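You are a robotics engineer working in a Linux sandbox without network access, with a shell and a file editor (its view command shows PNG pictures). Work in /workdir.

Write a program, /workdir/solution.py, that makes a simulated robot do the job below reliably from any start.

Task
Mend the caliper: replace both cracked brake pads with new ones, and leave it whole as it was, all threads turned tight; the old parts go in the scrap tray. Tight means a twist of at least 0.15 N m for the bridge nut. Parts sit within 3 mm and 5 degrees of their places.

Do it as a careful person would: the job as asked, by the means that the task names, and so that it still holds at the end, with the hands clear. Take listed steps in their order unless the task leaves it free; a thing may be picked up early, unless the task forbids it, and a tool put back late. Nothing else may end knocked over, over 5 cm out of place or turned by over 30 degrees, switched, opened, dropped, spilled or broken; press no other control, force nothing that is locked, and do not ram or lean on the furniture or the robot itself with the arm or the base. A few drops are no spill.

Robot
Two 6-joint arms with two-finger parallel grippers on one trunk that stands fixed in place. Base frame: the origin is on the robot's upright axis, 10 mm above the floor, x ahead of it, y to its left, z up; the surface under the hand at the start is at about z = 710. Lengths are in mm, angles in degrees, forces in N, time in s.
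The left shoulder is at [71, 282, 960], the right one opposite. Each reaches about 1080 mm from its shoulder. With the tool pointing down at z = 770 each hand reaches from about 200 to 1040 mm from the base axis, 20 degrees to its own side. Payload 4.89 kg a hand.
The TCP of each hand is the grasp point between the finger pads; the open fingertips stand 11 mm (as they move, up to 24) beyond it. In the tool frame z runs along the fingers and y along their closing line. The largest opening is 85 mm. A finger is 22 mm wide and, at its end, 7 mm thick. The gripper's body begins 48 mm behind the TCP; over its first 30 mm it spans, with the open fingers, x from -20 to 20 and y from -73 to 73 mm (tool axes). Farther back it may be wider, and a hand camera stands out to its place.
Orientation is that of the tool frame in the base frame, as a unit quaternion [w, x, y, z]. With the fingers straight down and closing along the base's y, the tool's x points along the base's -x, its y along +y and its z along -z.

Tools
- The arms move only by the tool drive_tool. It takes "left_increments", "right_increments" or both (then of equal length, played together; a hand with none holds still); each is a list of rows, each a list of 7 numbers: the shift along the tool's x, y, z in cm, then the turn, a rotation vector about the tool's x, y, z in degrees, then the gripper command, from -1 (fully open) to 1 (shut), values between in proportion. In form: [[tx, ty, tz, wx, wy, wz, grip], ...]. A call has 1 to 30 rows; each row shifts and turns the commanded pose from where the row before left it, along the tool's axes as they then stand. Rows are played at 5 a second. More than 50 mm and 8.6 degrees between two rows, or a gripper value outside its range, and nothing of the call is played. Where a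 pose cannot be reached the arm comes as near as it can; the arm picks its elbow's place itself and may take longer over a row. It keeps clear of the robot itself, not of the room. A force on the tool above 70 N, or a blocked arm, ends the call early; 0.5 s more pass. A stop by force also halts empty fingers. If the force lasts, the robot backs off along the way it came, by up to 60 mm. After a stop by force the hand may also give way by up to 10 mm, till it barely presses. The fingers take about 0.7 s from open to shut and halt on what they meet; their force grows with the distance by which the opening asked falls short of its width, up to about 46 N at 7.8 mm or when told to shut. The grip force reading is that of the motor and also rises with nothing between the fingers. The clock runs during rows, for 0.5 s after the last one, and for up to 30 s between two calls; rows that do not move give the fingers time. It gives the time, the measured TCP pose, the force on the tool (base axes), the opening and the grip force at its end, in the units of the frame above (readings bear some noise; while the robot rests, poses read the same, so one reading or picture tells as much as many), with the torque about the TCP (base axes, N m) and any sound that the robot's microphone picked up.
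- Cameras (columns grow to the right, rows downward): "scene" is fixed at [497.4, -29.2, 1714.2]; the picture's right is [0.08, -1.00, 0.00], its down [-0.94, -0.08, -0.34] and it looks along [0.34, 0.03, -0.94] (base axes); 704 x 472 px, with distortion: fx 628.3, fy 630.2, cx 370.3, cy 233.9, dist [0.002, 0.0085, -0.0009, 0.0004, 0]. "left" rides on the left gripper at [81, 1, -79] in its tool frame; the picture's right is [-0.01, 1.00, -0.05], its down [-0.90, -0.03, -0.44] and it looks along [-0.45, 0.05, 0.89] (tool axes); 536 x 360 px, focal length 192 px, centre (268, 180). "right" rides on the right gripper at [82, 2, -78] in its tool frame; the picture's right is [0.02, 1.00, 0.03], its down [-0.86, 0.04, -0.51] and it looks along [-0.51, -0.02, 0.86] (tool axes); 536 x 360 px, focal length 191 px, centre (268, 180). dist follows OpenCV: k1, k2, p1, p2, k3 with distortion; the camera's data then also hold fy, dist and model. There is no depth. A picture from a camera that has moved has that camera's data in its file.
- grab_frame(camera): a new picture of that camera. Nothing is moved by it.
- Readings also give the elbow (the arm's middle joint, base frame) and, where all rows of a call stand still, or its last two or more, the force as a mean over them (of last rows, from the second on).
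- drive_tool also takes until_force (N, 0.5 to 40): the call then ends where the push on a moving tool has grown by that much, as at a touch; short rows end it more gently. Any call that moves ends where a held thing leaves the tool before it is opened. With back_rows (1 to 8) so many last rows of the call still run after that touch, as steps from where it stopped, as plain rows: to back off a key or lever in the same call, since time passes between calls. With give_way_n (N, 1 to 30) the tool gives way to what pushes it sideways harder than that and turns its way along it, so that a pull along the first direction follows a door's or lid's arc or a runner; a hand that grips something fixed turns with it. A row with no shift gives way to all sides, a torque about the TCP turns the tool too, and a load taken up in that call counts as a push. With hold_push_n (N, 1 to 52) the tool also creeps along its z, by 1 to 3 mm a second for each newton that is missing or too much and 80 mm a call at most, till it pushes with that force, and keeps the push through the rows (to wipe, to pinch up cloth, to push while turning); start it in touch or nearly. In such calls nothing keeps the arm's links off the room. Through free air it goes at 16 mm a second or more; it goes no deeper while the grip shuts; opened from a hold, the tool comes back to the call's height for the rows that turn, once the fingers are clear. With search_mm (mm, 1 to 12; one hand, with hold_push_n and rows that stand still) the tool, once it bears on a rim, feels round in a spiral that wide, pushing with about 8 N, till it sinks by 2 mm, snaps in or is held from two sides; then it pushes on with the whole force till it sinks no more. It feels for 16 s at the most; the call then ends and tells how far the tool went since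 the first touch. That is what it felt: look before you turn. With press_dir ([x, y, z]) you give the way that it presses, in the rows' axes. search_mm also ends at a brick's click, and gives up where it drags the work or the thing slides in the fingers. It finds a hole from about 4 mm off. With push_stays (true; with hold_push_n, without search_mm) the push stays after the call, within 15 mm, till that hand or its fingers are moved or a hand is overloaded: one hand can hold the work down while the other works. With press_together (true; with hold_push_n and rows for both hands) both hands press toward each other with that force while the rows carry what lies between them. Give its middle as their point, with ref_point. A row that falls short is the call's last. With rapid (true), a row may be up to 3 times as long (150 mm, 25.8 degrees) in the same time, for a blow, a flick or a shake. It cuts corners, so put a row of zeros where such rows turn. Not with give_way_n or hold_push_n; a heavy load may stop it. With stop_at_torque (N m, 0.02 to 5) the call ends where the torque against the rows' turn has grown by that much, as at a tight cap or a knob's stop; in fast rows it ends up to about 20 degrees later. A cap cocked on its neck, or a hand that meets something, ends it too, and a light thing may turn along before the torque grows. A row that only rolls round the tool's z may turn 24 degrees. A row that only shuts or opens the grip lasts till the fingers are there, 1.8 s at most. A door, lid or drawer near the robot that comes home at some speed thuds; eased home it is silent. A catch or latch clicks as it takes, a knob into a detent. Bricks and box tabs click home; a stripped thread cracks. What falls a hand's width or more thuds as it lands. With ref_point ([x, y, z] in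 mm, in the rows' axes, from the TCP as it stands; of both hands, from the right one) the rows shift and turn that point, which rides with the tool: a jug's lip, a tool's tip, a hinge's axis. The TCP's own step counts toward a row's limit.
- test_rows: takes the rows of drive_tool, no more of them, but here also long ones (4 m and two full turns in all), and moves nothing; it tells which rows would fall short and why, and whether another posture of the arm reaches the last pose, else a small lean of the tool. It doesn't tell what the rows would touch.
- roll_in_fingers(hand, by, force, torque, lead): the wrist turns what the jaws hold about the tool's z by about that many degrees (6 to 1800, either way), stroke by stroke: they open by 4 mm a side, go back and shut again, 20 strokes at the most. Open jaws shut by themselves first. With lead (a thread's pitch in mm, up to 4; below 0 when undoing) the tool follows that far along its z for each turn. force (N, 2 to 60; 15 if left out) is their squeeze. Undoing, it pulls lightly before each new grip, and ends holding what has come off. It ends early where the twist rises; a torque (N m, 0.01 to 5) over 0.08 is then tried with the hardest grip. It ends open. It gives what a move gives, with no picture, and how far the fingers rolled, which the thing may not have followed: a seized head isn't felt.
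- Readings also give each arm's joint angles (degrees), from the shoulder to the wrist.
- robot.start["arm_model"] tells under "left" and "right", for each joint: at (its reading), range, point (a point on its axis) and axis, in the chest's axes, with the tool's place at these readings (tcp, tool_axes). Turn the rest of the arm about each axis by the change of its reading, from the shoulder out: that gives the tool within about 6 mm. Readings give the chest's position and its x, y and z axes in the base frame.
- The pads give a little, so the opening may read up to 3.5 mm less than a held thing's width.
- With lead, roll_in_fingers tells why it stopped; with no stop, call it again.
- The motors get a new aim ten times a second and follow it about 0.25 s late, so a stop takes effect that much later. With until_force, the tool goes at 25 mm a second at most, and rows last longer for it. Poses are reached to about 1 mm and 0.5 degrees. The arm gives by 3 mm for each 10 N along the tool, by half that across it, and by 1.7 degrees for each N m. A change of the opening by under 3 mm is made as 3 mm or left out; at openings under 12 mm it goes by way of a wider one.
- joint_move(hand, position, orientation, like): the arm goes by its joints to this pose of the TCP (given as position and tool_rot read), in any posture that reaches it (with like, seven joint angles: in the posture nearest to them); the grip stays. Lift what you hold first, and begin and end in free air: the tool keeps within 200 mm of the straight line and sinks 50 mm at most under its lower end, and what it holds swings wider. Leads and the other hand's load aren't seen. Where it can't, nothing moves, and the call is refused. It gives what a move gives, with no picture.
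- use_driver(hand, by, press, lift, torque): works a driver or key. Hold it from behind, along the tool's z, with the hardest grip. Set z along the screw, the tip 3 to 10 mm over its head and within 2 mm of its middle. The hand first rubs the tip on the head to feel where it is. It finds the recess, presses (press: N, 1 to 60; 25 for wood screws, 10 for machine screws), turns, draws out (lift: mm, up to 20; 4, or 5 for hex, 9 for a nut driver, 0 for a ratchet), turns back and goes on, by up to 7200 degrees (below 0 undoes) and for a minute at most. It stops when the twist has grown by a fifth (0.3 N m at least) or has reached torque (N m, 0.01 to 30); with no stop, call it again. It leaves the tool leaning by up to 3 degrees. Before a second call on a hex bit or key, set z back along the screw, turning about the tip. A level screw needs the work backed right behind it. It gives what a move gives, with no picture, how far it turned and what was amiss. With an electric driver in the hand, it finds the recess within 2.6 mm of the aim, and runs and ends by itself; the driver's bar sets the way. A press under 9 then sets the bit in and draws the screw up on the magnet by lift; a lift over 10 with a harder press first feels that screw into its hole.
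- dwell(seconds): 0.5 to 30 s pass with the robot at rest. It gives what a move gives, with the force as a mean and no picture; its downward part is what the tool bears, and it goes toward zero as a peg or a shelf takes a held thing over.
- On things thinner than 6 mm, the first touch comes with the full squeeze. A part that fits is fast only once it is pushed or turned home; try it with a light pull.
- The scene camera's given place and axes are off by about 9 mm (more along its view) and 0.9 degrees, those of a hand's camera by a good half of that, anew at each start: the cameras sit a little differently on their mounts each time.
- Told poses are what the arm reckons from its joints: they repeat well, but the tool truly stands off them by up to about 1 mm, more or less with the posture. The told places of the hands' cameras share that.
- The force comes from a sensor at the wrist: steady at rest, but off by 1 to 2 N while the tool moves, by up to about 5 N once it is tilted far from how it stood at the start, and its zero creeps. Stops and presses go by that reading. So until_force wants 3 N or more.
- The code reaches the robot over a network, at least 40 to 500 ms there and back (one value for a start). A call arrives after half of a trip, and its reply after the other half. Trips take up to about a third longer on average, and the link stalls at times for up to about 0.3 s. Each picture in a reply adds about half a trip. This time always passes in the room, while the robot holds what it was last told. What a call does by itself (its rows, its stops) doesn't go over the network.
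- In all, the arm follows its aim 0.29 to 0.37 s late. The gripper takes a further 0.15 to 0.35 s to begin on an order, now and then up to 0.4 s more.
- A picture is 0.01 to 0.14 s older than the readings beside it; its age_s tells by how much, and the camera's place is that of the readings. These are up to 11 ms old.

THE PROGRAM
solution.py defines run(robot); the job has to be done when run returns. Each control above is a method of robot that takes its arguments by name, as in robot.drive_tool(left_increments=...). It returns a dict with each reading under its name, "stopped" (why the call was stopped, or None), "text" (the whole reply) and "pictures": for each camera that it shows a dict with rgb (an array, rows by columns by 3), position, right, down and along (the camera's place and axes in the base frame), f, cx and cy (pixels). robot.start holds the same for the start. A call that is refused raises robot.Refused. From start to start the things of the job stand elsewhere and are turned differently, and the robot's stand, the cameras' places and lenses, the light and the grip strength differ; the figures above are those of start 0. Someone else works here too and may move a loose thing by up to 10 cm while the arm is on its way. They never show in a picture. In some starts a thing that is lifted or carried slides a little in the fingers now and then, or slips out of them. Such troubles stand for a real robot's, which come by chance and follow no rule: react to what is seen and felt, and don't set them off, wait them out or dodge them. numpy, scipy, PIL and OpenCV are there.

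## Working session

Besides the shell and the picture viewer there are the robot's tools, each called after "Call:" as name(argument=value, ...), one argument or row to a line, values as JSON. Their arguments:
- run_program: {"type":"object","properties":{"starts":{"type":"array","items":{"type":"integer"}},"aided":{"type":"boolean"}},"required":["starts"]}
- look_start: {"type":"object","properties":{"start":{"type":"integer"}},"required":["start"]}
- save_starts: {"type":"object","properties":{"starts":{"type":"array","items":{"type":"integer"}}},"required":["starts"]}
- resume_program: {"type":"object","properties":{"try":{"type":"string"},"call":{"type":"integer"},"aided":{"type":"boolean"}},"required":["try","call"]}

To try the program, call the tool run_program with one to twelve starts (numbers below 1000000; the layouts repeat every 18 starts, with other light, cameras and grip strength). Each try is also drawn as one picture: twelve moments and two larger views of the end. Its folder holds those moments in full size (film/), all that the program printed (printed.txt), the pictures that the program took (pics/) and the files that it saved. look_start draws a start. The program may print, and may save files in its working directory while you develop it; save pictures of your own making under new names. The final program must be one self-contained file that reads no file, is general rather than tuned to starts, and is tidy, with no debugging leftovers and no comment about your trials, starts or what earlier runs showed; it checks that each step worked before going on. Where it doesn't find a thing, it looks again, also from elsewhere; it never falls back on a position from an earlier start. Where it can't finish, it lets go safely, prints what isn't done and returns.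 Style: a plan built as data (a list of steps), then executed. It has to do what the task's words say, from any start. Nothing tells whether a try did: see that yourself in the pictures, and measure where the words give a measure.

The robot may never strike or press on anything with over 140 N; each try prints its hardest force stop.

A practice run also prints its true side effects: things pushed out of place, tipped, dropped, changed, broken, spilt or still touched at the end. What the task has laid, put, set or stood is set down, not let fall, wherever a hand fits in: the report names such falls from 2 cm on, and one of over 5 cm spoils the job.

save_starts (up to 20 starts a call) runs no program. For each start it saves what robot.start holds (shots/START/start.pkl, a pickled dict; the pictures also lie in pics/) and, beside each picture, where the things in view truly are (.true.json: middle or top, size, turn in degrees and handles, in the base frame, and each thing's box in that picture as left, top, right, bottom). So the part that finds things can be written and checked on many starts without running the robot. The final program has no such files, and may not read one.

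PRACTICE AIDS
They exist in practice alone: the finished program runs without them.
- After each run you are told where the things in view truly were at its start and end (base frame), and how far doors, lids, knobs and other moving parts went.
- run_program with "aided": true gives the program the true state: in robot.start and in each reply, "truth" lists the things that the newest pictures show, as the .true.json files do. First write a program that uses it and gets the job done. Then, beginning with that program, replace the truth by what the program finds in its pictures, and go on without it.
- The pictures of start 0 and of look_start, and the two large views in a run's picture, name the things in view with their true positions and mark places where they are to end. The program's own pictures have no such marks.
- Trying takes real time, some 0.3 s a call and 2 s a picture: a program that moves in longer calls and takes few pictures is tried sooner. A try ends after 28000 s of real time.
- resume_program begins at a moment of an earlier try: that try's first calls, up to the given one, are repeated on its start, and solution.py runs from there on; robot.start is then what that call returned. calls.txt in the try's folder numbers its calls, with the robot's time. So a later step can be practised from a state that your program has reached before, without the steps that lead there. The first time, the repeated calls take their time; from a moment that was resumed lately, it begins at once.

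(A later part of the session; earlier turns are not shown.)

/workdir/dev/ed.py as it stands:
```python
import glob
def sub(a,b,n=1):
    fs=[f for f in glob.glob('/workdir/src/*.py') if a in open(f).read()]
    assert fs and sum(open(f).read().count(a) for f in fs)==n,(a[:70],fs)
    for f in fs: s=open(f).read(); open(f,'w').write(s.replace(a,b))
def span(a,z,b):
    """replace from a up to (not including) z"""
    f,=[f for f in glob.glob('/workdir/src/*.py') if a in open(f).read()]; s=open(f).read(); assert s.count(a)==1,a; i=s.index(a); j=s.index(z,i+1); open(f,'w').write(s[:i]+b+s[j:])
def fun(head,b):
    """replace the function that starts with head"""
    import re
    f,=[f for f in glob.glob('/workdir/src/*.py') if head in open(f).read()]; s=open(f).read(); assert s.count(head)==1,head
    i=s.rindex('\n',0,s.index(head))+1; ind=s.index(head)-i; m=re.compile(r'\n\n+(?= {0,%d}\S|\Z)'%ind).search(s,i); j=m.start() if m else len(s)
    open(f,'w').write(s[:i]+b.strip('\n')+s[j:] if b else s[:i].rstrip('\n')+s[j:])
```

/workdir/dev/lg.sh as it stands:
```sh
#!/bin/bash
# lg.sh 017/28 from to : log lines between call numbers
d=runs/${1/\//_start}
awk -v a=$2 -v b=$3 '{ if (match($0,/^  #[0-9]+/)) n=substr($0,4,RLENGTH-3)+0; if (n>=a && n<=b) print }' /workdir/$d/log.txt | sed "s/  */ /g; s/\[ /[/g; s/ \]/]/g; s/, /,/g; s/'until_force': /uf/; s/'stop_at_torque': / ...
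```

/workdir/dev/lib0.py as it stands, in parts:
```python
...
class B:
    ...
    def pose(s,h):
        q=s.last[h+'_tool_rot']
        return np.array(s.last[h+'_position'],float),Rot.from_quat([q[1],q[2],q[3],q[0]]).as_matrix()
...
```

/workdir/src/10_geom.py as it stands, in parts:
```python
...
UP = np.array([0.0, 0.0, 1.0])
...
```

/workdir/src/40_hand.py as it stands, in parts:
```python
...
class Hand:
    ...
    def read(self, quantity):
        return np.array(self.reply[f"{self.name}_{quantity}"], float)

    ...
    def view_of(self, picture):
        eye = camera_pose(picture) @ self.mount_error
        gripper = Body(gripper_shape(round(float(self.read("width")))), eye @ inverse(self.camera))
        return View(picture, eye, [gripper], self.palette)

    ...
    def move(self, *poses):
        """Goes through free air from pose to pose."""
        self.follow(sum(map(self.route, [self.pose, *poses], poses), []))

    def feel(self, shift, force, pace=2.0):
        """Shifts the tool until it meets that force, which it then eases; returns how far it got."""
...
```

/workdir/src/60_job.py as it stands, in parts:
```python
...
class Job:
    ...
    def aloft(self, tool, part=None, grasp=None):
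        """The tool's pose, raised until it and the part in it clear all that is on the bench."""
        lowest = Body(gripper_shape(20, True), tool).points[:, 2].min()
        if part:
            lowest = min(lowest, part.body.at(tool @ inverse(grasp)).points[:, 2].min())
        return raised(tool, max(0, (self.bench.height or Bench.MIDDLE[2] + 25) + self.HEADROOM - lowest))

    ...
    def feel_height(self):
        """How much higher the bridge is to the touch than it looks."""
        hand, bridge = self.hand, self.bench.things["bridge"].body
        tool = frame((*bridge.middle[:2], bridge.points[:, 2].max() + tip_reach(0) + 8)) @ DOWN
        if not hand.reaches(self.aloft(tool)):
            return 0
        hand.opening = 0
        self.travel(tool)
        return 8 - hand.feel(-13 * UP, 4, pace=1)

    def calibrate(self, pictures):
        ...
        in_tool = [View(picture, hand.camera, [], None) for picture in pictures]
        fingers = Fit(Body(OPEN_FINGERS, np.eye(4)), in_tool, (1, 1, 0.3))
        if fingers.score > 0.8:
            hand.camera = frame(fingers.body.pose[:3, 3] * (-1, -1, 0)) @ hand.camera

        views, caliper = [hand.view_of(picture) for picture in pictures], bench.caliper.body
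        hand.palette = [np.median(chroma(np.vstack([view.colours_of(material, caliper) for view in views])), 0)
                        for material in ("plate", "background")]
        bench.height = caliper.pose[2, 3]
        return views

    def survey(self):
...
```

Call:
run_program(
  starts=[1,3,4,5,6,7,8,9,10,11,12,15],
  aided=true,
)

```text
start 1: the program ran to its end; ended at 81 s after 35 calls; force stops 0; side effects: caliper bridge is still touched; picture: runs/026_start1/film.png
truly, at the start (base frame, mm): new brake pad middle [751.0, 340.0, 768.0], turned 69.0 degrees; new brake pad middle [789.0, 439.0, 768.0], turned 69.0 degrees; pad spring middle [818.0, 73.0, 800.0], turned -88.0 degrees; caliper bridge middle [818.0, 73.0, 809.0], turned -88.0 degrees; bridge nut middle [815.0, 137.0, 812.0], turned -88.0 degrees; bridge nut middle [820.0, 8.0, 812.0], turned -88.0 degrees; cracked brake pad middle [837.0, 73.0, 780.0], turned -88.0 degrees; cracked brake pad middle [798.0, 72.0, 780.0], turned 92.0 degrees; scrap tray top [783.0, -253.0, 731.0], turned -97.0 degrees; pad rack middle [770.0, 391.0, 739.0], turned -111.0 degrees; scrap tray middle [783.0, -253.0, 744.0], turned -97.0 degrees; brake caliper middle [818.0, 73.0, 774.0], turned -88.0 degrees
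truly, at the end (base frame, mm): new brake pad middle [751.0, 340.0, 768.0], turned 69.0 degrees; new brake pad middle [789.0, 439.0, 768.0], turned 69.0 degrees; pad spring middle [818.0, 73.0, 800.0], turned -88.0 degrees; caliper bridge middle [818.0, 73.0, 809.0], turned -88.0 degrees; bridge nut middle [815.0, 137.0, 812.0], turned -88.0 degrees; bridge nut middle [820.0, 8.0, 812.0], turned -88.0 degrees; cracked brake pad middle [837.0, 73.0, 780.0], turned -88.0 degrees; cracked brake pad middle [798.0, 72.0, 780.0], turned 92.0 degrees; scrap tray top [783.0, -253.0, 731.0], turned -97.0 degrees; brake caliper middle [818.0, 73.0, 774.0], turned -88.0 degrees; socket wrench middle [984.0, -79.0, 788.0], turned -92.0 degrees; wrench stand middle [984.0, -79.0, 739.0], turned -92.0 degrees; leaflet middle [1163.0, 77.0, 852.0], turned -95.0 degrees; pad rack middle [770.0, 391.0, 739.0], turned -111.0 degrees; scrap tray middle [783.0, -253.0, 744.0], turned -97.0 degrees

    bench.chart(views)
    ~~~~~~~~~~~^^^^^^^
  File "solution.py", line 796, in chart
    seen_bare = ndimage.binary_opening(coverage(views, View.is_thing, self.grid)[1], iterations=2)
                                       ~~~~~~~~^^^^^^^^^^^^^^^^^^^^^^^^^^^^^^^^^
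  File "solution.py", line 480, in coverage
    shown = colour(view, view.colours(pixels))
  File "solution.py", line 313, in is_thing
    grey, top = self.palette
    ^^^^^^^^^
TypeError: cannot unpack non-iterable NoneType object

start 3: the program ran to its end; ended at 92 s after 38 calls; force stops 0; side effects: caliper bridge is still touched; picture: runs/026_start3/film.png
truly, at the start (base frame, mm): new brake pad middle [633.0, 389.0, 754.0], turned -52.0 degrees; new brake pad middle [567.0, 472.0, 754.0], turned -52.0 degrees; pad spring middle [688.0, 133.0, 785.0], turned -91.0 degrees; caliper bridge middle [688.0, 133.0, 794.0], turned -91.0 degrees; bridge nut middle [689.0, 197.0, 797.0], turned -91.0 degrees; bridge nut middle [687.0, 68.0, 797.0], turned -91.0 degrees; cracked brake pad middle [707.0, 132.0, 765.0], turned -91.0 degrees; cracked brake pad middle [669.0, 133.0, 765.0], turned 89.0 degrees; scrap tray top [690.0, -175.0, 717.0], turned -70.0 degrees; pad rack middle [600.0, 430.0, 725.0], turned -52.0 degrees; brake caliper middle [688.0, 133.0, 760.0], turned -91.0 degrees; scrap tray middle [690.0, -175.0, 731.0], turned -70.0 degrees; socket wrench middle [855.0, -133.0, 774.0], turned -45.0 degrees
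truly, at the end (base frame, mm): new brake pad middle [633.0, 389.0, 754.0], turned -52.0 degrees; new brake pad middle [567.0, 472.0, 754.0], turned -52.0 degrees; pad spring middle [688.0, 133.0, 785.0], turned -91.0 degrees; caliper bridge middle [688.0, 133.0, 794.0], turned -91.0 degrees; bridge nut middle [689.0, 197.0, 797.0], turned -91.0 degrees; bridge nut middle [687.0, 68.0, 797.0], turned -91.0 degrees; cracked brake pad middle [707.0, 132.0, 765.0], turned -91.0 degrees; cracked brake pad middle [669.0, 133.0, 765.0], turned 89.0 degrees; scrap tray top [690.0, -175.0, 717.0], turned -70.0 degrees; brake caliper middle [688.0, 133.0, 760.0], turned -91.0 degrees; socket wrench middle [855.0, -133.0, 774.0], turned -45.0 degrees; scrap tray middle [690.0, -175.0, 731.0], turned -70.0 degrees; pad rack middle [600.0, 430.0, 725.0], turned -52.0 degrees; wrench stand middle [855.0, -133.0, 725.0], turned -45.0 degrees; leaflet middle [1044.0, 157.0, 842.0], turned -93.0 degrees

    bench.chart(views)
    ~~~~~~~~~~~^^^^^^^
  File "solution.py", line 796, in chart
    seen_bare = ndimage.binary_opening(coverage(views, View.is_thing, self.grid)[1], iterations=2)
                                       ~~~~~~~~^^^^^^^^^^^^^^^^^^^^^^^^^^^^^^^^^
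  File "solution.py", line 480, in coverage
    shown = colour(view, view.colours(pixels))
  File "solution.py", line 313, in is_thing
    grey, top = self.palette
    ^^^^^^^^^
TypeError: cannot unpack non-iterable NoneType object

start 4: the program ran to its end; ended at 102 s after 38 calls; force stops 0; side effects: the hand isn't clear of caliper worn0; picture: runs/026_start4/film.png
truly, at the start (base frame, mm): new brake pad middle [772.0, 291.0, 761.0], turned -114.0 degrees; new brake pad middle [815.0, 386.0, 761.0], turned -114.0 degrees; pad spring middle [767.0, 74.0, 792.0], turned -76.0 degrees; caliper bridge middle [767.0, 74.0, 800.0], turned -76.0 degrees; bridge nut middle [751.0, 136.0, 804.0], turned -76.0 degrees; bridge nut middle [782.0, 12.0, 804.0], turned -76.0 degrees; cracked brake pad middle [785.0, 79.0, 772.0], turned -76.0 degrees; cracked brake pad middle [748.0, 70.0, 772.0], turned 104.0 degrees; scrap tray top [720.0, -258.0, 724.0], turned -88.0 degrees; scrap tray middle [720.0, -258.0, 738.0], turned -88.0 degrees; pad rack middle [793.0, 339.0, 732.0], turned -114.0 degrees; brake caliper middle [767.0, 74.0, 766.0], turned -76.0 degrees; socket wrench middle [899.0, 65.0, 780.0], turned -113.0 degrees
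truly, at the end (base frame, mm): new brake pad middle [772.0, 291.0, 761.0], turned -114.0 degrees; new brake pad middle [815.0, 386.0, 761.0], turned -114.0 degrees; pad spring middle [767.0, 74.0, 792.0], turned -76.0 degrees; caliper bridge middle [767.0, 74.0, 800.0], turned -76.0 degrees; bridge nut middle [751.0, 136.0, 804.0], turned -76.0 degrees; bridge nut middle [782.0, 12.0, 804.0], turned -76.0 degrees; cracked brake pad middle [785.0, 79.0, 772.0], turned -76.0 degrees; cracked brake pad middle [748.0, 70.0, 772.0], turned 104.0 degrees; scrap tray top [720.0, -258.0, 724.0], turned -88.0 degrees; brake caliper middle [767.0, 74.0, 766.0], turned -76.0 degrees; socket wrench middle [899.0, 65.0, 780.0], turned -113.0 degrees; wrench stand middle [899.0, 65.0, 732.0], turned -113.0 degrees; pad rack middle [793.0, 339.0, 732.0], turned -114.0 degrees; leaflet middle [1090.0, 171.0, 853.0], turned -83.0 degrees; scrap tray middle [720.0, -258.0, 738.0], turned -88.0 degrees

    bench.chart(views)
    ~~~~~~~~~~~^^^^^^^
  File "solution.py", line 796, in chart
    seen_bare = ndimage.binary_opening(coverage(views, View.is_thing, self.grid)[1], iterations=2)
                                       ~~~~~~~~^^^^^^^^^^^^^^^^^^^^^^^^^^^^^^^^^
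  File "solution.py", line 480, in coverage
    shown = colour(view, view.colours(pixels))
  File "solution.py", line 313, in is_thing
    grey, top = self.palette
    ^^^^^^^^^
TypeError: cannot unpack non-iterable NoneType object

start 5: the program ran to its end; ended at 87 s after 35 calls; force stops 0; side effects: none; picture: runs/026_start5/film.png
truly, at the start (base frame, mm): new brake pad middle [762.0, 94.0, 757.0], turned -122.0 degrees; new brake pad middle [820.0, 186.0, 757.0], turned -122.0 degrees; pad spring middle [814.0, -173.0, 788.0], turned -97.0 degrees; caliper bridge middle [814.0, -173.0, 798.0], turned -97.0 degrees; bridge nut middle [822.0, -108.0, 801.0], turned -97.0 degrees; bridge nut middle [807.0, -238.0, 801.0], turned -97.0 degrees; cracked brake pad middle [834.0, -175.0, 768.0], turned -97.0 degrees; cracked brake pad middle [795.0, -170.0, 768.0], turned 83.0 degrees; scrap tray top [700.0, -485.0, 719.0], turned -86.0 degrees; pad rack middle [791.0, 140.0, 727.0], turned -122.0 degrees; scrap tray middle [700.0, -485.0, 732.0], turned -86.0 degrees; brake caliper middle [814.0, -173.0, 762.0], turned -97.0 degrees
truly, at the end (base frame, mm): new brake pad middle [762.0, 94.0, 757.0], turned -122.0 degrees; new brake pad middle [820.0, 186.0, 757.0], turned -122.0 degrees; pad spring middle [814.0, -173.0, 788.0], turned -97.0 degrees; caliper bridge middle [814.0, -173.0, 798.0], turned -97.0 degrees; bridge nut middle [822.0, -108.0, 801.0], turned -97.0 degrees; bridge nut middle [807.0, -238.0, 801.0], turned -97.0 degrees; cracked brake pad middle [834.0, -175.0, 768.0], turned -97.0 degrees; cracked brake pad middle [795.0, -170.0, 768.0], turned 83.0 degrees; scrap tray top [700.0, -485.0, 719.0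], turned -86.0 degrees; brake caliper middle [814.0, -173.0, 762.0], turned -97.0 degrees; socket wrench middle [957.0, -215.0, 777.0], turned -67.0 degrees; wrench stand middle [957.0, -215.0, 727.0], turned -67.0 degrees; scrap tray middle [700.0, -485.0, 732.0], turned -86.0 degrees; pad rack middle [791.0, 140.0, 727.0], turned -122.0 degrees; leaflet middle [1089.0, -330.0, 844.0], turned -100.0 degrees

    bench.chart(views)
    ~~~~~~~~~~~^^^^^^^
  File "solution.py", line 796, in chart
    seen_bare = ndimage.binary_opening(coverage(views, View.is_thing, self.grid)[1], iterations=2)
                                       ~~~~~~~~^^^^^^^^^^^^^^^^^^^^^^^^^^^^^^^^^
  File "solution.py", line 480, in coverage
    shown = colour(view, view.colours(pixels))
  File "solution.py", line 313, in is_thing
    grey, top = self.palette
    ^^^^^^^^^
TypeError: cannot unpack non-iterable NoneType object

start 6: the program ran to its end; ended at 94 s after 39 calls; force stops 0; side effects: caliper bridge is still touched; picture: runs/026_start6/film.png
truly, at the start (base frame, mm): new brake pad middle [551.0, 383.0, 763.0], turned -110.0 degrees; new brake pad middle [587.0, 484.0, 763.0], turned -110.0 degrees; pad spring middle [671.0, 197.0, 795.0], turned -71.0 degrees; caliper bridge middle [671.0, 197.0, 804.0], turned -71.0 degrees; bridge nut middle [650.0, 259.0, 807.0], turned -71.0 degrees; bridge nut middle [691.0, 135.0, 807.0], turned -71.0 degrees; cracked brake pad middle [689.0, 203.0, 775.0], turned -71.0 degrees; cracked brake pad middle [652.0, 191.0, 775.0], turned 109.0 degrees; scrap tray top [666.0, -142.0, 726.0], turned -80.0 degrees; pad rack middle [569.0, 433.0, 733.0], turned -110.0 degrees; scrap tray middle [666.0, -142.0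, 740.0], turned -80.0 degrees; socket wrench middle [811.0, -64.0, 783.0], turned -111.0 degrees; brake caliper middle [671.0, 197.0, 769.0], turned -71.0 degrees; wrench stand middle [811.0, -64.0, 734.0], turned -111.0 degrees
truly, at the end (base frame, mm): new brake pad middle [551.0, 383.0, 763.0], turned -110.0 degrees; new brake pad middle [587.0, 484.0, 763.0], turned -110.0 degrees; pad spring middle [671.0, 197.0, 795.0], turned -71.0 degrees; caliper bridge middle [671.0, 197.0, 804.0], turned -71.0 degrees; bridge nut middle [650.0, 259.0, 807.0], turned -71.0 degrees; bridge nut middle [691.0, 135.0, 807.0], turned -71.0 degrees; cracked brake pad middle [689.0, 203.0, 775.0], turned -71.0 degrees; cracked brake pad middle [652.0, 191.0, 775.0], turned 109.0 degrees; scrap tray top [666.0, -142.0, 726.0], turned -80.0 degrees; brake caliper middle [671.0, 197.0, 769.0], turned -71.0 degrees; pad rack middle [569.0, 433.0, 733.0], turned -110.0 degrees; socket wrench middle [811.0, -64.0, 783.0], turned -111.0 degrees; wrench stand middle [811.0, -64.0, 734.0], turned -111.0 degrees; leaflet middle [1007.0, 198.0, 863.0], turned -95.0 degrees; scrap tray middle [666.0, -142.0, 740.0], turned -80.0 degrees

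    bench.chart(views)
    ~~~~~~~~~~~^^^^^^^
  File "solution.py", line 796, in chart
    seen_bare = ndimage.binary_opening(coverage(views, View.is_thing, self.grid)[1], iterations=2)
                                       ~~~~~~~~^^^^^^^^^^^^^^^^^^^^^^^^^^^^^^^^^
  File "solution.py", line 480, in coverage
    shown = colour(view, view.colours(pixels))
  File "solution.py", line 313, in is_thing
    grey, top = self.palette
    ^^^^^^^^^
TypeError: cannot unpack non-iterable NoneType object

start 7: the program ran to its end; ended at 79 s after 35 calls; force stops 0; side effects: caliper bridge is still touched; picture: runs/026_start7/film.png
truly, at the start (base frame, mm): new brake pad middle [680.0, 312.0, 768.0], turned 100.0 degrees; new brake pad middle [662.0, 419.0, 768.0], turned 100.0 degrees; pad spring middle [831.0, 147.0, 800.0], turned -90.0 degrees; caliper bridge middle [831.0, 147.0, 809.0], turned -90.0 degrees; bridge nut middle [831.0, 213.0, 812.0], turned -90.0 degrees; bridge nut middle [831.0, 81.0, 812.0], turned -90.0 degrees; cracked brake pad middle [851.0, 147.0, 779.0], turned -90.0 degrees; cracked brake pad middle [812.0, 147.0, 779.0], turned 90.0 degrees; scrap tray top [763.0, -173.0, 730.0], turned -92.0 degrees; pad rack middle [670.0, 367.0, 738.0], turned -80.0 degrees; scrap tray middle [763.0, -173.0, 743.0], turned -92.0 degrees
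truly, at the end (base frame, mm): new brake pad middle [680.0, 312.0, 768.0], turned 100.0 degrees; new brake pad middle [662.0, 419.0, 768.0], turned 100.0 degrees; pad spring middle [831.0, 147.0, 800.0], turned -90.0 degrees; caliper bridge middle [831.0, 147.0, 809.0], turned -90.0 degrees; bridge nut middle [831.0, 213.0, 812.0], turned -90.0 degrees; bridge nut middle [831.0, 81.0, 812.0], turned -90.0 degrees; cracked brake pad middle [851.0, 147.0, 779.0], turned -90.0 degrees; cracked brake pad middle [812.0, 147.0, 779.0], turned 90.0 degrees; scrap tray top [763.0, -173.0, 730.0], turned -92.0 degrees; brake caliper middle [831.0, 147.0, 774.0], turned -90.0 degrees; socket wrench middle [905.0, -62.0, 788.0], turned -117.0 degrees; wrench stand middle [905.0, -62.0, 738.0], turned -117.0 degrees; leaflet middle [1119.0, 199.0, 869.0], turned -91.0 degrees; pad rack middle [670.0, 367.0, 738.0], turned -80.0 degrees; scrap tray middle [763.0, -173.0, 743.0], turned -92.0 degrees

    bench.chart(views)
    ~~~~~~~~~~~^^^^^^^
  File "solution.py", line 796, in chart
    seen_bare = ndimage.binary_opening(coverage(views, View.is_thing, self.grid)[1], iterations=2)
                                       ~~~~~~~~^^^^^^^^^^^^^^^^^^^^^^^^^^^^^^^^^
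  File "solution.py", line 480, in coverage
    shown = colour(view, view.colours(pixels))
  File "solution.py", line 313, in is_thing
    grey, top = self.palette
    ^^^^^^^^^
TypeError: cannot unpack non-iterable NoneType object

start 8: the program ran to its end; ended at 105 s after 38 calls; force stops 0; side effects: caliper bridge is still touched; picture: runs/026_start8/film.png
truly, at the start (base frame, mm): new brake pad middle [600.0, 275.0, 756.0], turned -81.0 degrees; new brake pad middle [583.0, 384.0, 756.0], turned -81.0 degrees; pad spring middle [689.0, 38.0, 789.0], turned -111.0 degrees; caliper bridge middle [689.0, 38.0, 798.0], turned -111.0 degrees; bridge nut middle [712.0, 101.0, 802.0], turned -111.0 degrees; bridge nut middle [665.0, -25.0, 802.0], turned -111.0 degrees; cracked brake pad middle [707.0, 31.0, 768.0], turned -111.0 degrees; cracked brake pad middle [670.0, 45.0, 768.0], turned 69.0 degrees; scrap tray top [638.0, -267.0, 718.0], turned -75.0 degrees; pad rack middle [592.0, 330.0, 726.0], turned -81.0 degrees; scrap tray middle [638.0, -267.0, 731.0], turned -75.0 degrees; brake caliper middle [689.0, 38.0, 762.0], turned -111.0 degrees; socket wrench middle [839.0, -43.0, 777.0], turned -72.0 degrees; wrench stand middle [839.0, -43.0, 726.0], turned -72.0 degrees
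truly, at the end (base frame, mm): new brake pad middle [600.0, 275.0, 756.0], turned -81.0 degrees; new brake pad middle [583.0, 384.0, 756.0], turned -81.0 degrees; pad spring middle [689.0, 38.0, 789.0], turned -111.0 degrees; caliper bridge middle [689.0, 38.0, 798.0], turned -111.0 degrees; bridge nut middle [712.0, 101.0, 802.0], turned -110.0 degrees; bridge nut middle [665.0, -25.0, 802.0], turned -110.0 degrees; cracked brake pad middle [707.0, 31.0, 768.0], turned -111.0 degrees; cracked brake pad middle [670.0, 45.0, 768.0], turned 69.0 degrees; scrap tray top [638.0, -267.0, 718.0], turned -75.0 degrees; brake caliper middle [689.0, 38.0, 762.0], turned -111.0 degrees; socket wrench middle [839.0, -43.0, 777.0], turned -72.0 degrees; wrench stand middle [839.0, -43.0, 726.0], turned -72.0 degrees; pad rack middle [592.0, 330.0, 726.0], turned -81.0 degrees; scrap tray middle [638.0, -267.0, 731.0], turned -75.0 degrees; leaflet middle [1043.0, 141.0, 842.0], turned -102.0 degrees

    bench.chart(views)
    ~~~~~~~~~~~^^^^^^^
  File "solution.py", line 796, in chart
    seen_bare = ndimage.binary_opening(coverage(views, View.is_thing, self.grid)[1], iterations=2)
                                       ~~~~~~~~^^^^^^^^^^^^^^^^^^^^^^^^^^^^^^^^^
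  File "solution.py", line 480, in coverage
    shown = colour(view, view.colours(pixels))
  File "solution.py", line 313, in is_thing
    grey, top = self.palette
    ^^^^^^^^^
TypeError: cannot unpack non-iterable NoneType object

start 9: the program ran to its end; ended at 91 s after 38 calls; force stops 0; side effects: the hand isn't clear of caliper bridge; picture: runs/026_start9/film.png
truly, at the start (base frame, mm): new brake pad middle [768.0, 381.0, 756.0], turned -106.0 degrees; new brake pad middle [798.0, 487.0, 756.0], turned -106.0 degrees; pad spring middle [800.0, 70.0, 788.0], turned -82.0 degrees; caliper bridge middle [800.0, 70.0, 798.0], turned -82.0 degrees; bridge nut middle [791.0, 136.0, 801.0], turned -82.0 degrees; bridge nut middle [809.0, 3.0, 801.0], turned -82.0 degrees; cracked brake pad middle [819.0, 72.0, 767.0], turned -82.0 degrees; cracked brake pad middle [780.0, 67.0, 767.0], turned 98.0 degrees; scrap tray top [768.0, -273.0, 717.0], turned -78.0 degrees; pad rack middle [783.0, 434.0, 725.0], turned -106.0 degrees; scrap tray middle [768.0, -273.0, 731.0], turned -78.0 degrees; socket wrench middle [894.0, -134.0, 776.0], turned -68.0 degrees
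truly, at the end (base frame, mm): new brake pad middle [798.0, 487.0, 756.0], turned -106.0 degrees; pad spring middle [800.0, 70.0, 788.0], turned -82.0 degrees; caliper bridge middle [800.0, 70.0, 798.0], turned -82.0 degrees; bridge nut middle [791.0, 136.0, 801.0], turned -82.0 degrees; bridge nut middle [809.0, 3.0, 801.0], turned -82.0 degrees; cracked brake pad middle [819.0, 72.0, 767.0], turned -82.0 degrees; cracked brake pad middle [780.0, 67.0, 767.0], turned 98.0 degrees; scrap tray top [768.0, -273.0, 717.0], turned -78.0 degrees; brake caliper middle [800.0, 70.0, 762.0], turned -82.0 degrees; socket wrench middle [894.0, -134.0, 776.0], turned -68.0 degrees; leaflet middle [1033.0, 137.0, 856.0], turned -93.0 degrees; wrench stand middle [894.0, -134.0, 725.0], turned -68.0 degrees; scrap tray middle [768.0, -273.0, 731.0], turned -78.0 degrees; pad rack middle [783.0, 434.0, 725.0], turned -106.0 degrees

    bench.chart(views)
    ~~~~~~~~~~~^^^^^^^
  File "solution.py", line 796, in chart
    seen_bare = ndimage.binary_opening(coverage(views, View.is_thing, self.grid)[1], iterations=2)
                                       ~~~~~~~~^^^^^^^^^^^^^^^^^^^^^^^^^^^^^^^^^
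  File "solution.py", line 480, in coverage
    shown = colour(view, view.colours(pixels))
  File "solution.py", line 313, in is_thing
    grey, top = self.palette
    ^^^^^^^^^
TypeError: cannot unpack non-iterable NoneType object

start 10: the program ran to its end; ended at 162 s after 67 calls; force stops 0; side effects: the hand isn't clear of caliper bridge; picture: runs/026_start10/film.png
truly, at the start (base frame, mm): new brake pad middle [707.0, 383.0, 767.0], turned -54.0 degrees; new brake pad middle [644.0, 469.0, 767.0], turned -54.0 degrees; pad spring middle [784.0, 177.0, 798.0], turned -97.0 degrees; caliper bridge middle [784.0, 177.0, 807.0], turned -97.0 degrees; bridge nut middle [791.0, 241.0, 810.0], turned -97.0 degrees; bridge nut middle [776.0, 113.0, 810.0], turned -97.0 degrees; cracked brake pad middle [803.0, 175.0, 778.0], turned -97.0 degrees; cracked brake pad middle [764.0, 180.0, 778.0], turned 83.0 degrees; scrap tray top [799.0, -186.0, 730.0], turned -95.0 degrees; pad rack middle [676.0, 426.0, 737.0], turned -54.0 degrees; socket wrench middle [826.0, -5.0, 787.0], turned -66.0 degrees; scrap tray middle [799.0, -186.0, 744.0], turned -95.0 degrees
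truly, at the end (base frame, mm): new brake pad middle [707.0, 383.0, 767.0], turned -54.0 degrees; new brake pad middle [644.0, 469.0, 767.0], turned -54.0 degrees; pad spring middle [784.0, 177.0, 798.0], turned -97.0 degrees; caliper bridge middle [784.0, 177.0, 807.0], turned -97.0 degrees; bridge nut middle [791.0, 241.0, 810.0], turned -97.0 degrees; bridge nut middle [776.0, 113.0, 810.0], turned -97.0 degrees; cracked brake pad middle [803.0, 175.0, 778.0], turned -97.0 degrees; cracked brake pad middle [764.0, 180.0, 778.0], turned 83.0 degrees; scrap tray top [799.0, -186.0, 730.0], turned -95.0 degrees; brake caliper middle [784.0, 177.0, 772.0], turned -97.0 degrees; socket wrench middle [826.0, -5.0, 787.0], turned -66.0 degrees; wrench stand middle [826.0, -5.0, 738.0], turned -66.0 degrees; leaflet middle [984.0, 328.0, 852.0], turned -85.0 degrees; pad rack middle [676.0, 426.0, 737.0], turned -54.0 degrees; scrap tray middle [799.0, -186.0, 744.0], turned -95.0 degrees
0#17 t35 the caliper is not seen clearly
0#33 t72 the caliper is not seen clearly

    bench.chart(views)
    ~~~~~~~~~~~^^^^^^^
  File "solution.py", line 796, in chart
    seen_bare = ndimage.binary_opening(coverage(views, View.is_thing, self.grid)[1], iterations=2)
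                                       ~~~~~~~~^^^^^^^^^^^^^^^^^^^^^^^^^^^^^^^^^
  File "solution.py", line 480, in coverage
    shown = colour(view, view.colours(pixels))
  File "solution.py", line 313, in is_thing
    grey, top = self.palette
    ^^^^^^^^^
TypeError: cannot unpack non-iterable NoneType object

start 11: the program ran to its end; ended at 96 s after 38 calls; force stops 0; side effects: caliper bridge is still touched; picture: runs/026_start11/film.png
truly, at the start (base frame, mm): new brake pad middle [841.0, 312.0, 766.0], turned -33.0 degrees; new brake pad middle [753.0, 370.0, 766.0], turned -33.0 degrees; pad spring middle [801.0, 23.0, 797.0], turned -79.0 degrees; caliper bridge middle [801.0, 23.0, 806.0], turned -79.0 degrees; bridge nut middle [788.0, 86.0, 809.0], turned -79.0 degrees; bridge nut middle [814.0, -39.0, 809.0], turned -79.0 degrees; cracked brake pad middle [820.0, 27.0, 777.0], turned -79.0 degrees; cracked brake pad middle [782.0, 20.0, 777.0], turned 101.0 degrees; scrap tray top [757.0, -306.0, 729.0], turned -104.0 degrees; scrap tray middle [757.0, -306.0, 743.0], turned -104.0 degrees; pad rack middle [797.0, 341.0, 737.0], turned -33.0 degrees; socket wrench middle [893.0, -168.0, 786.0], turned -53.0 degrees; brake caliper middle [801.0, 23.0, 772.0], turned -79.0 degrees; wrench stand middle [893.0, -168.0, 737.0], turned -53.0 degrees
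truly, at the end (base frame, mm): new brake pad middle [841.0, 312.0, 766.0], turned -33.0 degrees; new brake pad middle [753.0, 370.0, 766.0], turned -33.0 degrees; pad spring middle [801.0, 23.0, 797.0], turned -79.0 degrees; caliper bridge middle [801.0, 23.0, 806.0], turned -79.0 degrees; bridge nut middle [788.0, 86.0, 809.0], turned -79.0 degrees; bridge nut middle [814.0, -39.0, 809.0], turned -79.0 degrees; cracked brake pad middle [820.0, 27.0, 777.0], turned -79.0 degrees; cracked brake pad middle [782.0, 20.0, 777.0], turned 101.0 degrees; scrap tray top [757.0, -306.0, 729.0], turned -104.0 degrees; brake caliper middle [801.0, 23.0, 772.0], turned -79.0 degrees; socket wrench middle [893.0, -168.0, 786.0], turned -53.0 degrees; wrench stand middle [893.0, -168.0, 737.0], turned -53.0 degrees; leaflet middle [1055.0, 47.0, 865.0], turned -85.0 degrees; pad rack middle [797.0, 341.0, 737.0], turned -33.0 degrees; scrap tray middle [757.0, -306.0, 743.0], turned -104.0 degrees

    bench.chart(views)
    ~~~~~~~~~~~^^^^^^^
  File "solution.py", line 796, in chart
    seen_bare = ndimage.binary_opening(coverage(views, View.is_thing, self.grid)[1], iterations=2)
                                       ~~~~~~~~^^^^^^^^^^^^^^^^^^^^^^^^^^^^^^^^^
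  File "solution.py", line 480, in coverage
    shown = colour(view, view.colours(pixels))
  File "solution.py", line 313, in is_thing
    grey, top = self.palette
    ^^^^^^^^^
TypeError: cannot unpack non-iterable NoneType object

start 12: the program ran to its end; ended at 96 s after 38 calls; force stops 0; side effects: caliper bridge is still touched; picture: runs/026_start12/film.png
truly, at the start (base frame, mm): new brake pad middle [635.0, 253.0, 754.0], turned 95.0 degrees; new brake pad middle [624.0, 366.0, 754.0], turned 95.0 degrees; pad spring middle [773.0, -12.0, 787.0], turned -81.0 degrees; caliper bridge middle [773.0, -12.0, 797.0], turned -81.0 degrees; bridge nut middle [763.0, 56.0, 800.0], turned -81.0 degrees; bridge nut middle [783.0, -80.0, 800.0], turned -81.0 degrees; cracked brake pad middle [793.0, -9.0, 766.0], turned -81.0 degrees; cracked brake pad middle [753.0, -15.0, 766.0], turned 99.0 degrees; scrap tray top [685.0, -351.0, 714.0], turned -83.0 degrees; socket wrench middle [868.0, -289.0, 775.0], turned -124.0 degrees; scrap tray middle [685.0, -351.0, 728.0], turned -83.0 degrees; pad rack middle [629.0, 309.0, 722.0], turned -85.0 degrees; wrench stand middle [868.0, -289.0, 723.0], turned -124.0 degrees; brake caliper middle [773.0, -12.0, 760.0], turned -81.0 degrees
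truly, at the end (base frame, mm): new brake pad middle [635.0, 253.0, 754.0], turned 95.0 degrees; new brake pad middle [624.0, 366.0, 754.0], turned 95.0 degrees; pad spring middle [773.0, -12.0, 787.0], turned -81.0 degrees; caliper bridge middle [773.0, -12.0, 796.0], turned -81.0 degrees; bridge nut middle [763.0, 56.0, 800.0], turned -81.0 degrees; bridge nut middle [783.0, -80.0, 800.0], turned -81.0 degrees; cracked brake pad middle [793.0, -9.0, 766.0], turned -81.0 degrees; cracked brake pad middle [753.0, -15.0, 766.0], turned 99.0 degrees; scrap tray top [685.0, -351.0, 714.0], turned -83.0 degrees; brake caliper middle [773.0, -12.0, 760.0], turned -81.0 degrees; socket wrench middle [868.0, -289.0, 775.0], turned -124.0 degrees; leaflet middle [1088.0, -30.0, 838.0], turned -76.0 degrees; wrench stand middle [868.0, -289.0, 723.0], turned -124.0 degrees; scrap tray middle [685.0, -351.0, 728.0], turned -83.0 degrees; pad rack middle [629.0, 309.0, 722.0], turned -85.0 degrees

    bench.chart(views)
    ~~~~~~~~~~~^^^^^^^
  File "solution.py", line 796, in chart
    seen_bare = ndimage.binary_opening(coverage(views, View.is_thing, self.grid)[1], iterations=2)
                                       ~~~~~~~~^^^^^^^^^^^^^^^^^^^^^^^^^^^^^^^^^
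  File "solution.py", line 480, in coverage
    shown = colour(view, view.colours(pixels))
  File "solution.py", line 313, in is_thing
    grey, top = self.palette
    ^^^^^^^^^
TypeError: cannot unpack non-iterable NoneType object

start 15: the program ran to its end; ended at 85 s after 35 calls; force stops 0; side effects: the hand isn't clear of caliper spring; picture: runs/026_start15/film.png
truly, at the start (base frame, mm): new brake pad middle [678.0, 467.0, 759.0], turned -88.0 degrees; new brake pad middle [675.0, 572.0, 759.0], turned -88.0 degrees; pad spring middle [848.0, 187.0, 790.0], turned -77.0 degrees; caliper bridge middle [848.0, 187.0, 799.0], turned -77.0 degrees; bridge nut middle [834.0, 249.0, 802.0], turned -77.0 degrees; bridge nut middle [862.0, 125.0, 802.0], turned -77.0 degrees; cracked brake pad middle [866.0, 191.0, 770.0], turned -77.0 degrees; cracked brake pad middle [829.0, 183.0, 770.0], turned 103.0 degrees; scrap tray top [816.0, -104.0, 723.0], turned -69.0 degrees; scrap tray middle [816.0, -104.0, 738.0], turned -69.0 degrees; pad rack middle [676.0, 520.0, 730.0], turned -88.0 degrees; socket wrench middle [959.0, -32.0, 779.0], turned -116.0 degrees; wrench stand middle [959.0, -32.0, 731.0], turned -116.0 degrees
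truly, at the end (base frame, mm): new brake pad middle [678.0, 467.0, 759.0], turned -88.0 degrees; new brake pad middle [675.0, 572.0, 759.0], turned -88.0 degrees; pad spring middle [848.0, 187.0, 790.0], turned -77.0 degrees; caliper bridge middle [848.0, 187.0, 799.0], turned -77.0 degrees; bridge nut middle [834.0, 249.0, 802.0], turned -77.0 degrees; bridge nut middle [862.0, 125.0, 802.0], turned -77.0 degrees; cracked brake pad middle [866.0, 191.0, 770.0], turned -77.0 degrees; cracked brake pad middle [829.0, 183.0, 770.0], turned 103.0 degrees; scrap tray top [816.0, -104.0, 723.0], turned -69.0 degrees; brake caliper middle [848.0, 187.0, 765.0], turned -77.0 degrees; socket wrench middle [959.0, -32.0, 779.0], turned -116.0 degrees; wrench stand middle [959.0, -32.0, 731.0], turned -116.0 degrees; scrap tray middle [816.0, -104.0, 738.0], turned -69.0 degrees; leaflet middle [1160.0, 312.0, 845.0], turned -80.0 degrees; pad rack middle [676.0, 520.0, 730.0], turned -88.0 degrees

    bench.chart(views)
    ~~~~~~~~~~~^^^^^^^
  File "solution.py", line 796, in chart
    seen_bare = ndimage.binary_opening(coverage(views, View.is_thing, self.grid)[1], iterations=2)
                                       ~~~~~~~~^^^^^^^^^^^^^^^^^^^^^^^^^^^^^^^^^
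  File "solution.py", line 480, in coverage
    shown = colour(view, view.colours(pixels))
  File "solution.py", line 313, in is_thing
    grey, top = self.palette
    ^^^^^^^^^
TypeError: cannot unpack non-iterable NoneType object
```

```bash
cd /workdir && python - <<'EOF'
exec(open('/workdir/dev/ed.py').read())
sub('''        bench.height = caliper.pose[2, 3]
        return views
''','''        bench.height = caliper.pose[2, 3]
        return [hand.view_of(picture) for picture in pictures]
''')
sub('''        return 8 - hand.feel(-13 * UP, 4, pace=1)
''','''        gap = hand.feel(-13 * UP, 4, pace=1)
        hand.move(self.aloft(tool))
        return 8 - gap
''')
EOF
for d in runs/026_*; do echo $d; grep -h -B3 " cal " $d/log.txt | grep -E "cal|until" | sed 's/  */ /g' | sed -E 's/.*until_force.: 4\} p \[[^]]*\] (F [^]]*\]).*(stopped in row [0-9]+).*/\1 \2/' | cut -c1-150 | tr '\n' ' '; echo; done
```

```text
runs/026_start1
 cal right [0.94, 0.93, 0.93, 0.94] [-1.98 -1.79 7.28 -0.24 0.42 0.13] 0.944367207741775 err [-0.5 -0.3 0.5] yaw 0.1 tilt 0.0/0 F [-0.2, -0.4, 0.4] stopped in row 13  cal left [0.93, 0.94, 0.93, 0.96] [ 6.27 -0.15 -1.51 0.33 -0.08 -0.45] 0.9447564013670239 err [-0.7 -0.4 -0.2] yaw 0.1 tilt 0.0/0 
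runs/026_start10
 cal right [0.4, 0.27, 0.3] [ 8.52 -15.08 9.52 -3.57 -1.8 -1.75] 0.9408970330394902 err [ 0.7 5.4 -2. ] yaw 1.0 tilt 0.0/0 BAD  cal right [0.57, 0.39, 0.45] [-0.72 -6.03 22.8 -0.88 -0.2 -0.56] 0.9177105829072034 err [0.4 2.6 0.7] yaw 0.9 tilt 0.0/0  cal right [0.94, 0.87, 0.89, 0.96] [-3.38 -1.81 22.82 -0.05 0.11 0.01] 0.9359801314201394 err [-0.6 1.2 1.1] yaw 0.1 tilt 0.0/0 F [-0.5, -0.2, 1.1] stopped in row 13  cal left [0.94, 0.93, 0.93, 0.96] [ 2.55 0.34 2.48 -0.19 -0.07 -0.1 ] 0.9451599352445432 err [-0.1 0.4 0.6] yaw -0.0 tilt 0.0/0 
runs/026_start11
F [-0.4, 0.3, 1.5] stopped in row 11  cal right [0.91, 0.94, 0.94, 0.97] [-0.15 -2.96 -0.52 0.3 -0.16 -0.33] 0.9367351581108508 err [ 0. 0.5 -0.6] yaw 0.4 tilt 0.0/0 F [0.2, -0.1, 0.8] stopped in row 11  cal left [0.94, 0.94, 0.94, 0.96] [-4.94 -0.31 5.83 -0.39 0.1 -0.12] 0.9363626548896409 err [ 0.3 0.2 -0.6] yaw 0.3 tilt 0.0/0 
runs/026_start12
F [0.4, -0.3, 0.6] stopped in row 11  cal right [0.97, 0.94, 0.94, 0.98] [ 2.49 1.76 -3.03 0.2 0.35 0.27] 1.0070993944997964 err [ 0.2 0.5 -0.4] yaw -0.4 tilt 0.0/0 F [0.7, -0.4, 0.9] stopped in row 13  cal left [0.94, 0.93, 0.93, 0.99] [ 1.24 -4.39 -5.63 -0.21 -0.33 0.17] 1.0070646174390112 err [ 0.3 0.1 -0.4] yaw -0.4 tilt 0.0/0 
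runs/026_start15
 cal right [0.88, 0.91, 0.91, 0.96] [ 0.51 -0.04 1.79 0.08 0.14 0.02] 0.9295214680828134 err [-0.3 0.4 -0.7] yaw -0.3 tilt 0.0/0 F [0.3, 0.5, 1.1] stopped in row 13  cal left [0.96, 0.94, 0.93, 0.96] [ 3.94 -6.02 5.48 0.3 -0.27 0.03] 0.9267816211206643 err [-0.5 0.2 -0.8] yaw -0.3 tilt 0.0/0 
runs/026_start3
F [-0.5, -0.1, 0.8] stopped in row 13  cal right [0.96, 0.91, 0.93, 0.98] [ 1.29 -3.21 -14.51 -0.3 0.46 0.34] 0.9432515750753684 err [ 0.1 0.1 -0.4] yaw 0.2 tilt 0.0/0 F [0.4, -0.4, 1.2] stopped in row 13  cal left [0.92, 0.96, 0.95, 0.98] [-3.25 0.43 -2.99 0.63 -0.27 0.05] 0.9417415160518714 err [ 0.3 -0.6 -0.4] yaw 0.1 tilt 0.0/0 
runs/026_start4
F [-0.3, -0.1, 0.8] stopped in row 13  cal right [0.9, 0.94, 0.94, 0.97] [-4.49 -3.02 10.19 -0.2 -0.12 0.32] 0.9345755330031921 err [-0.4 0.4 0.1] yaw -0.0 tilt 0.0/0 F [-0.1, 0.5, 0.8] stopped in row 13  cal left [0.95, 0.93, 0.93, 0.98] [-1.58 0.26 5.44 0.02 0.31 0.32] 0.9338294644562133 err [-1.3 -0.6 0.2] yaw -0.1 tilt 0.0/0 
runs/026_start5
F [-0.7, 0.6, 1.9] stopped in row 13  cal right [0.95, 0.93, 0.93, 0.96] [ 5.05 0.83 -1.92 -0.28 0.76 0.44] 0.9588510071411257 err [ 0.1 0.3 -0.1] yaw 0.4 tilt 0.0/0  cal left [0.86, 0.9, 0.91, 0.97] [ 3.16 0.67 6.03 0.14 0.29 -0.06] 0.9591534080827193 err [0.2 0.3 0.3] yaw 0.4 tilt 0.0/0 
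runs/026_start6
F [0.6, 0.2, 0.7] stopped in row 13  cal right [0.93, 0.93, 0.94, 0.94] [-6.86 -6.06 -9.89 0.01 0.11 -0.26] 0.9572694792307859 err [-0.6 -0.6 -0.6] yaw -0.3 tilt 0.0/0 F [0.0, -0.1, 1.6] stopped in row 13  cal left [0.91, 0.94, 0.94, 0.96] [-3.16 -3.69 11.47 0.51 0.21 0.01] 0.9540127330465371 err [-0.4 -0.3 -0. ] yaw -0.3 tilt 0.0/0 
runs/026_start7
 cal right [0.9, 0.92, 0.93, 0.97] [-1.73 4.73 1.27 -0.19 -0.11 0.06] 0.9709735401429137 err [0.2 0.1 0.2] yaw 0.1 tilt 0.0/0 F [1.2, -0.7, 1.0] stopped in row 13  cal left [0.93, 0.9, 0.9, 0.98] [-4.61 -5.77 -4.02 0.39 -0.33 -0.3 ] 0.9713056111212672 err [ 0. -0.5 -2.1] yaw -0.0 tilt 0.0/0 
runs/026_start8
F [-0.6, 0.0, 0.7] stopped in row 13  cal right [0.91, 0.94, 0.94, 0.98] [ 6.63 1.1 18.08 0.31 0.53 0.01] 0.9845853204287542 err [-0. -0.1 0.2] yaw 0.5 tilt 0.0/0 F [0.1, 0.2, 0.4] stopped in row 12  cal left [0.89, 0.92, 0.91, 0.96] [-2.24 -2.99 11.9 -0.04 -0.47 0.63] 0.9840066730396381 err [-0.7 -0.2 0. ] yaw 0.5 tilt 0.0/0 
runs/026_start9
F [0.5, 0.0, 0.2] stopped in row 12  cal right [0.92, 0.94, 0.94, 0.96] [-0.47 4.92 1.24 -0.01 -0.26 0.21] 0.9863833964451596 err [-1.5 1. -0.4] yaw -0.2 tilt 0.0/0 F [-0.3, -0.3, 0.6] stopped in row 13  cal left [0.94, 0.95, 0.95, 0.98] [-1.6 -2.26 4.78 0.23 -0.28 -0.07] 0.9855320658390624 err [-0.7 -0.2 -1. ] yaw -0.2 tilt 0.0/0 
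```

```bash
cd /workdir && dev/lg.sh 026/7 31 36; dev/lg.sh 026/11 16 20; dev/lg.sh 026/6 16 20;  ls runs/026_start10/pics | head -8; cat runs/026_start10/pics/$(ls runs/026_start10/pics | grep json | sed -n 5p); echo; cat dev/t.py
```

```text
 #31 t66 l n14 d[8.9 -47.7 0.4] wz60 g85 p [784.5,127.1,878.5] F [0.1,0.0,0.0] Mz 0.02 w 85.1 0.1 
 #33 t74 l n27 d[7.3 36.4 23.1] wz-150 g0 p [830.4,146.5,855.0] F [0.5,-0.3,0.8] Mz 0.02 w 0.0 62.6 
 #34 t78 l n13 d[0 0 13] g0 {uf4} p [830.3,146.4,845.3] F [1.2,-0.7,1.0] Mz 0.02 w 0.0 62.5 stopped in row 13 (left hand): the force on the tool changed by as much as was
 #35 t79 l n2 g0 p [830.2,146.4,845.3] F [0.6,-0.6,0.4] Mz 0.01 w 0.0 62.4 
 cal left [0.93,0.9,0.9,0.98] [-4.61 -5.77 -4.02 0.39 -0.33 -0.3] 0.9713056111212672 err [0 -0.5 -2.1] yaw -0.0 tilt 0.0/0
 m1 tray v[5,7,20,22] ok [0.98] [0 -0.2 0.3 0 0 0] err [-0.4 0.1 -0.4] yaw 0.1 tilt 0.0/0
 m2 rack v[5,7,20,22] ok [0.82,0.19,0.41,0.15] [2 -2.7 -0.1 0 0 -0.2] err [-0.1 0.6 0.2] yaw -0.4 tilt 0.0/0
 m3 far new pad v[5,7,20,22] ok [0.86,0.45] [-2.2 -0.5 -0.1 -0.7 -0.5 -0.1] err [-0.6 -0.5 0.9] yaw -0.5 tilt 0.9/0
 m4 near new pad v[5,7,20,22] ok [0.76,0.39] [-1.9 0 -0.9 -0.4 -0.2 0.3] err [-1.1 0.3 -0] yaw -0.1 tilt 0.5/0
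Traceback (most recent call last):
 File "solution.py",line 1495,in run
 try: _run(_r)
 ~~~~^^^^
 File "solution.py",line 1405,in run
 if not execute(job,step):
 ~~~~~~~^^^^^^^^^^^
 File "solution.py",line 1490,in execute
 return _ex(job,step)
 File "solution.py",line 1396,in execute
 if attempt(skill,job,*([job.bench.things[name]] if name else [])):
 ~~~~~~~^^^^^^^^^^^^^^^^^^^^^^^^^^^^^^^^^^^^^^^^^^^^^^^^^^^^^^^^^
 File "solution.py",line 1385,in attempt
 action(*arguments)
 ~~~~~~^^^^^^^^^^^^
 File "solution.py",line 1004,in survey
 bench.chart(views)
 ~~~~~~~~~~~^^^^^^^
 File "solution.py",line 796,in chart
 seen_bare = ndimage.binary_opening(coverage(views,View.is_thing,self.grid)[1],iterations=2)
 ~~~~~~~~^^^^^^^^^^^^^^^^^^^^^^^^^^^^^^^^^
 File "solution.py",line 480,in coverage
 shown = colour(view,view.colours(pixels))
 File "solution.py",line 313,in is_thing
 grey,top = self.palette
 ^^^^^^^^^
TypeError: cannot unpack non-iterable NoneType object

 #16 t33 r n14 d[8.9 51.2 -0.8] wz-60 g85 p [758.8,33.4,892.0] F [0.9,0.9,-0.2] Mz 0.01 w 85.2 0.1 
 #18 t43 r n30 d[4 -30.1 41.6] wz162 g0 p [800.8,24.4,851.3] F [0.1,0.0,0.7] Mz 0.01 w 0.0 69.7 
 #19 t46 r n13 d[0 0 13] g0 {uf4} p [801.2,24.4,843.1] F [-0.4,0.3,1.5] Mz 0.01 w 0.0 69.5 stopped in row 11 (right hand): the force on the tool changed by as much as was
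 #20 t47 r n2 g0 p [801.3,24.4,843.1] F [-0.3,0.1,1.3] Mz 0.02 w 0.0 70.1 
 cal right [0.91,0.94,0.94,0.97] [-0.15 -2.96 -0.52 0.3 -0.16 -0.33] 0.9367351581108508 err [0 0.5 -0.6] yaw 0.4 tilt 0.0/0
 #16 t31 r n14 d[7.9 49.2 -0.4] wz-60 g85 p [629.5,204.4,892.5] F [0.4,0.2,-0.4] Mz -0.02 w 85.1 0.0 
 #18 t40 r n30 d[4.8 -27.5 41.8] wz170 g0 p [670.1,197.0,851.3] F [0.3,-0.4,0.3] Mz 0.01 w 0.0 46.9 
 #19 t41 r n1 g0 p [670.1,197.0,851.5] F [0.2,-0.4,0.2] Mz 0.01 w 0.0 46.5 
 #20 t45 r n13 d[0 0 13] g0 {uf4} p [670.2,196.6,841.1] F [0.6,0.2,0.7] Mz 0.02 w 0.0 47.2 stopped in row 13 (right hand): the force on the tool changed by as much as was
000_left.json
000_left.png
000_right.json
000_right.png
000_scene.json
000_scene.png
001_left.json
001_left.png
{"position": [477.2, -83.4, 1163.1], "right": [-0.0436, 0.9991, -0.0031], "down": [0.8625, 0.0392, 0.5045], "along": [0.5042, 0.0193, -0.8634], "f": 180.3, "cx": 268.0, "cy": 180.0, "age_s": 0.028}
exec(open('dev/base.py').read())
cal=pickle.load(open('dev/cal2.pkl','rb'))
ims=[]; sc=[]; fi=Fit.__init__
def f(s,*a,**k): fi(s,*a,**k); sc.append(round(float(s.score),2))
Fit.__init__=f
for dd in sorted(glob.glob('runs/014_*')):
  high=[]; T=[]
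  for h in ('left','right'):
    c=cal[dd[-2:]+h]; vs=[loadview(f'{dd}/{n}.pkl',mounts(dd+'/start.pkl'),corr=c[0]) for n in [f's_{h}0',f's_{h}1']+[f'c_{h}{i}' for i in range(6)]]
    b=Body(CALIPER,c[1],c[2]); pal=[np.median(chroma(np.vstack([v.colours_of(m,b) for v in vs[2:]])),0) for m in('plate','background')]
    for v in vs: v.palette=pal; T+=[t for t in v.raw['truth'] if 'centre' in t]
    high+=vs[:2]
  j=Job.__new__(Job); j.bench=Bench(); sc.clear(); g=j.spot_caliper([loadview(f'{dd}/s_right{i}.pkl',mounts(dd+'/start.pkl')) for i in (0,1)]); j.assemble(b); j.bench.height=b.pose[2,3]
  try: j.find_supplies(high) or print("FAIL")
  except Trouble as e: print(e)
  o=[between(b.pose,g.pose)[[0,1,2,5]].round()]
  for n,tn in (('rack','pad rack'),('tray','scrap tray'),('far new pad','new brake pad'),('near new pad','new brake pad')):
    th=j.bench.things[n]; t=min([t for t in T if t['name']==tn],key=lambda t:length(th.body.middle-t['centre'])); o.append(np.r_[length(th.body.middle-t['centre']),wrapped(yaw_of(th.body.pose)-t['yaw'],th.kind.symmetry)].round(1))
    if n=='tray': o.append((th.body.size*(194,148,35)-t['size']).round())
  print(dd[-2:],*o,sc); ims+=[draw(v,[j.bench.rack.body],j.bench.around(j.bench.rack,j.bench.rack.body),size=230) for v in high[:2]]
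sheet(ims,8)
```

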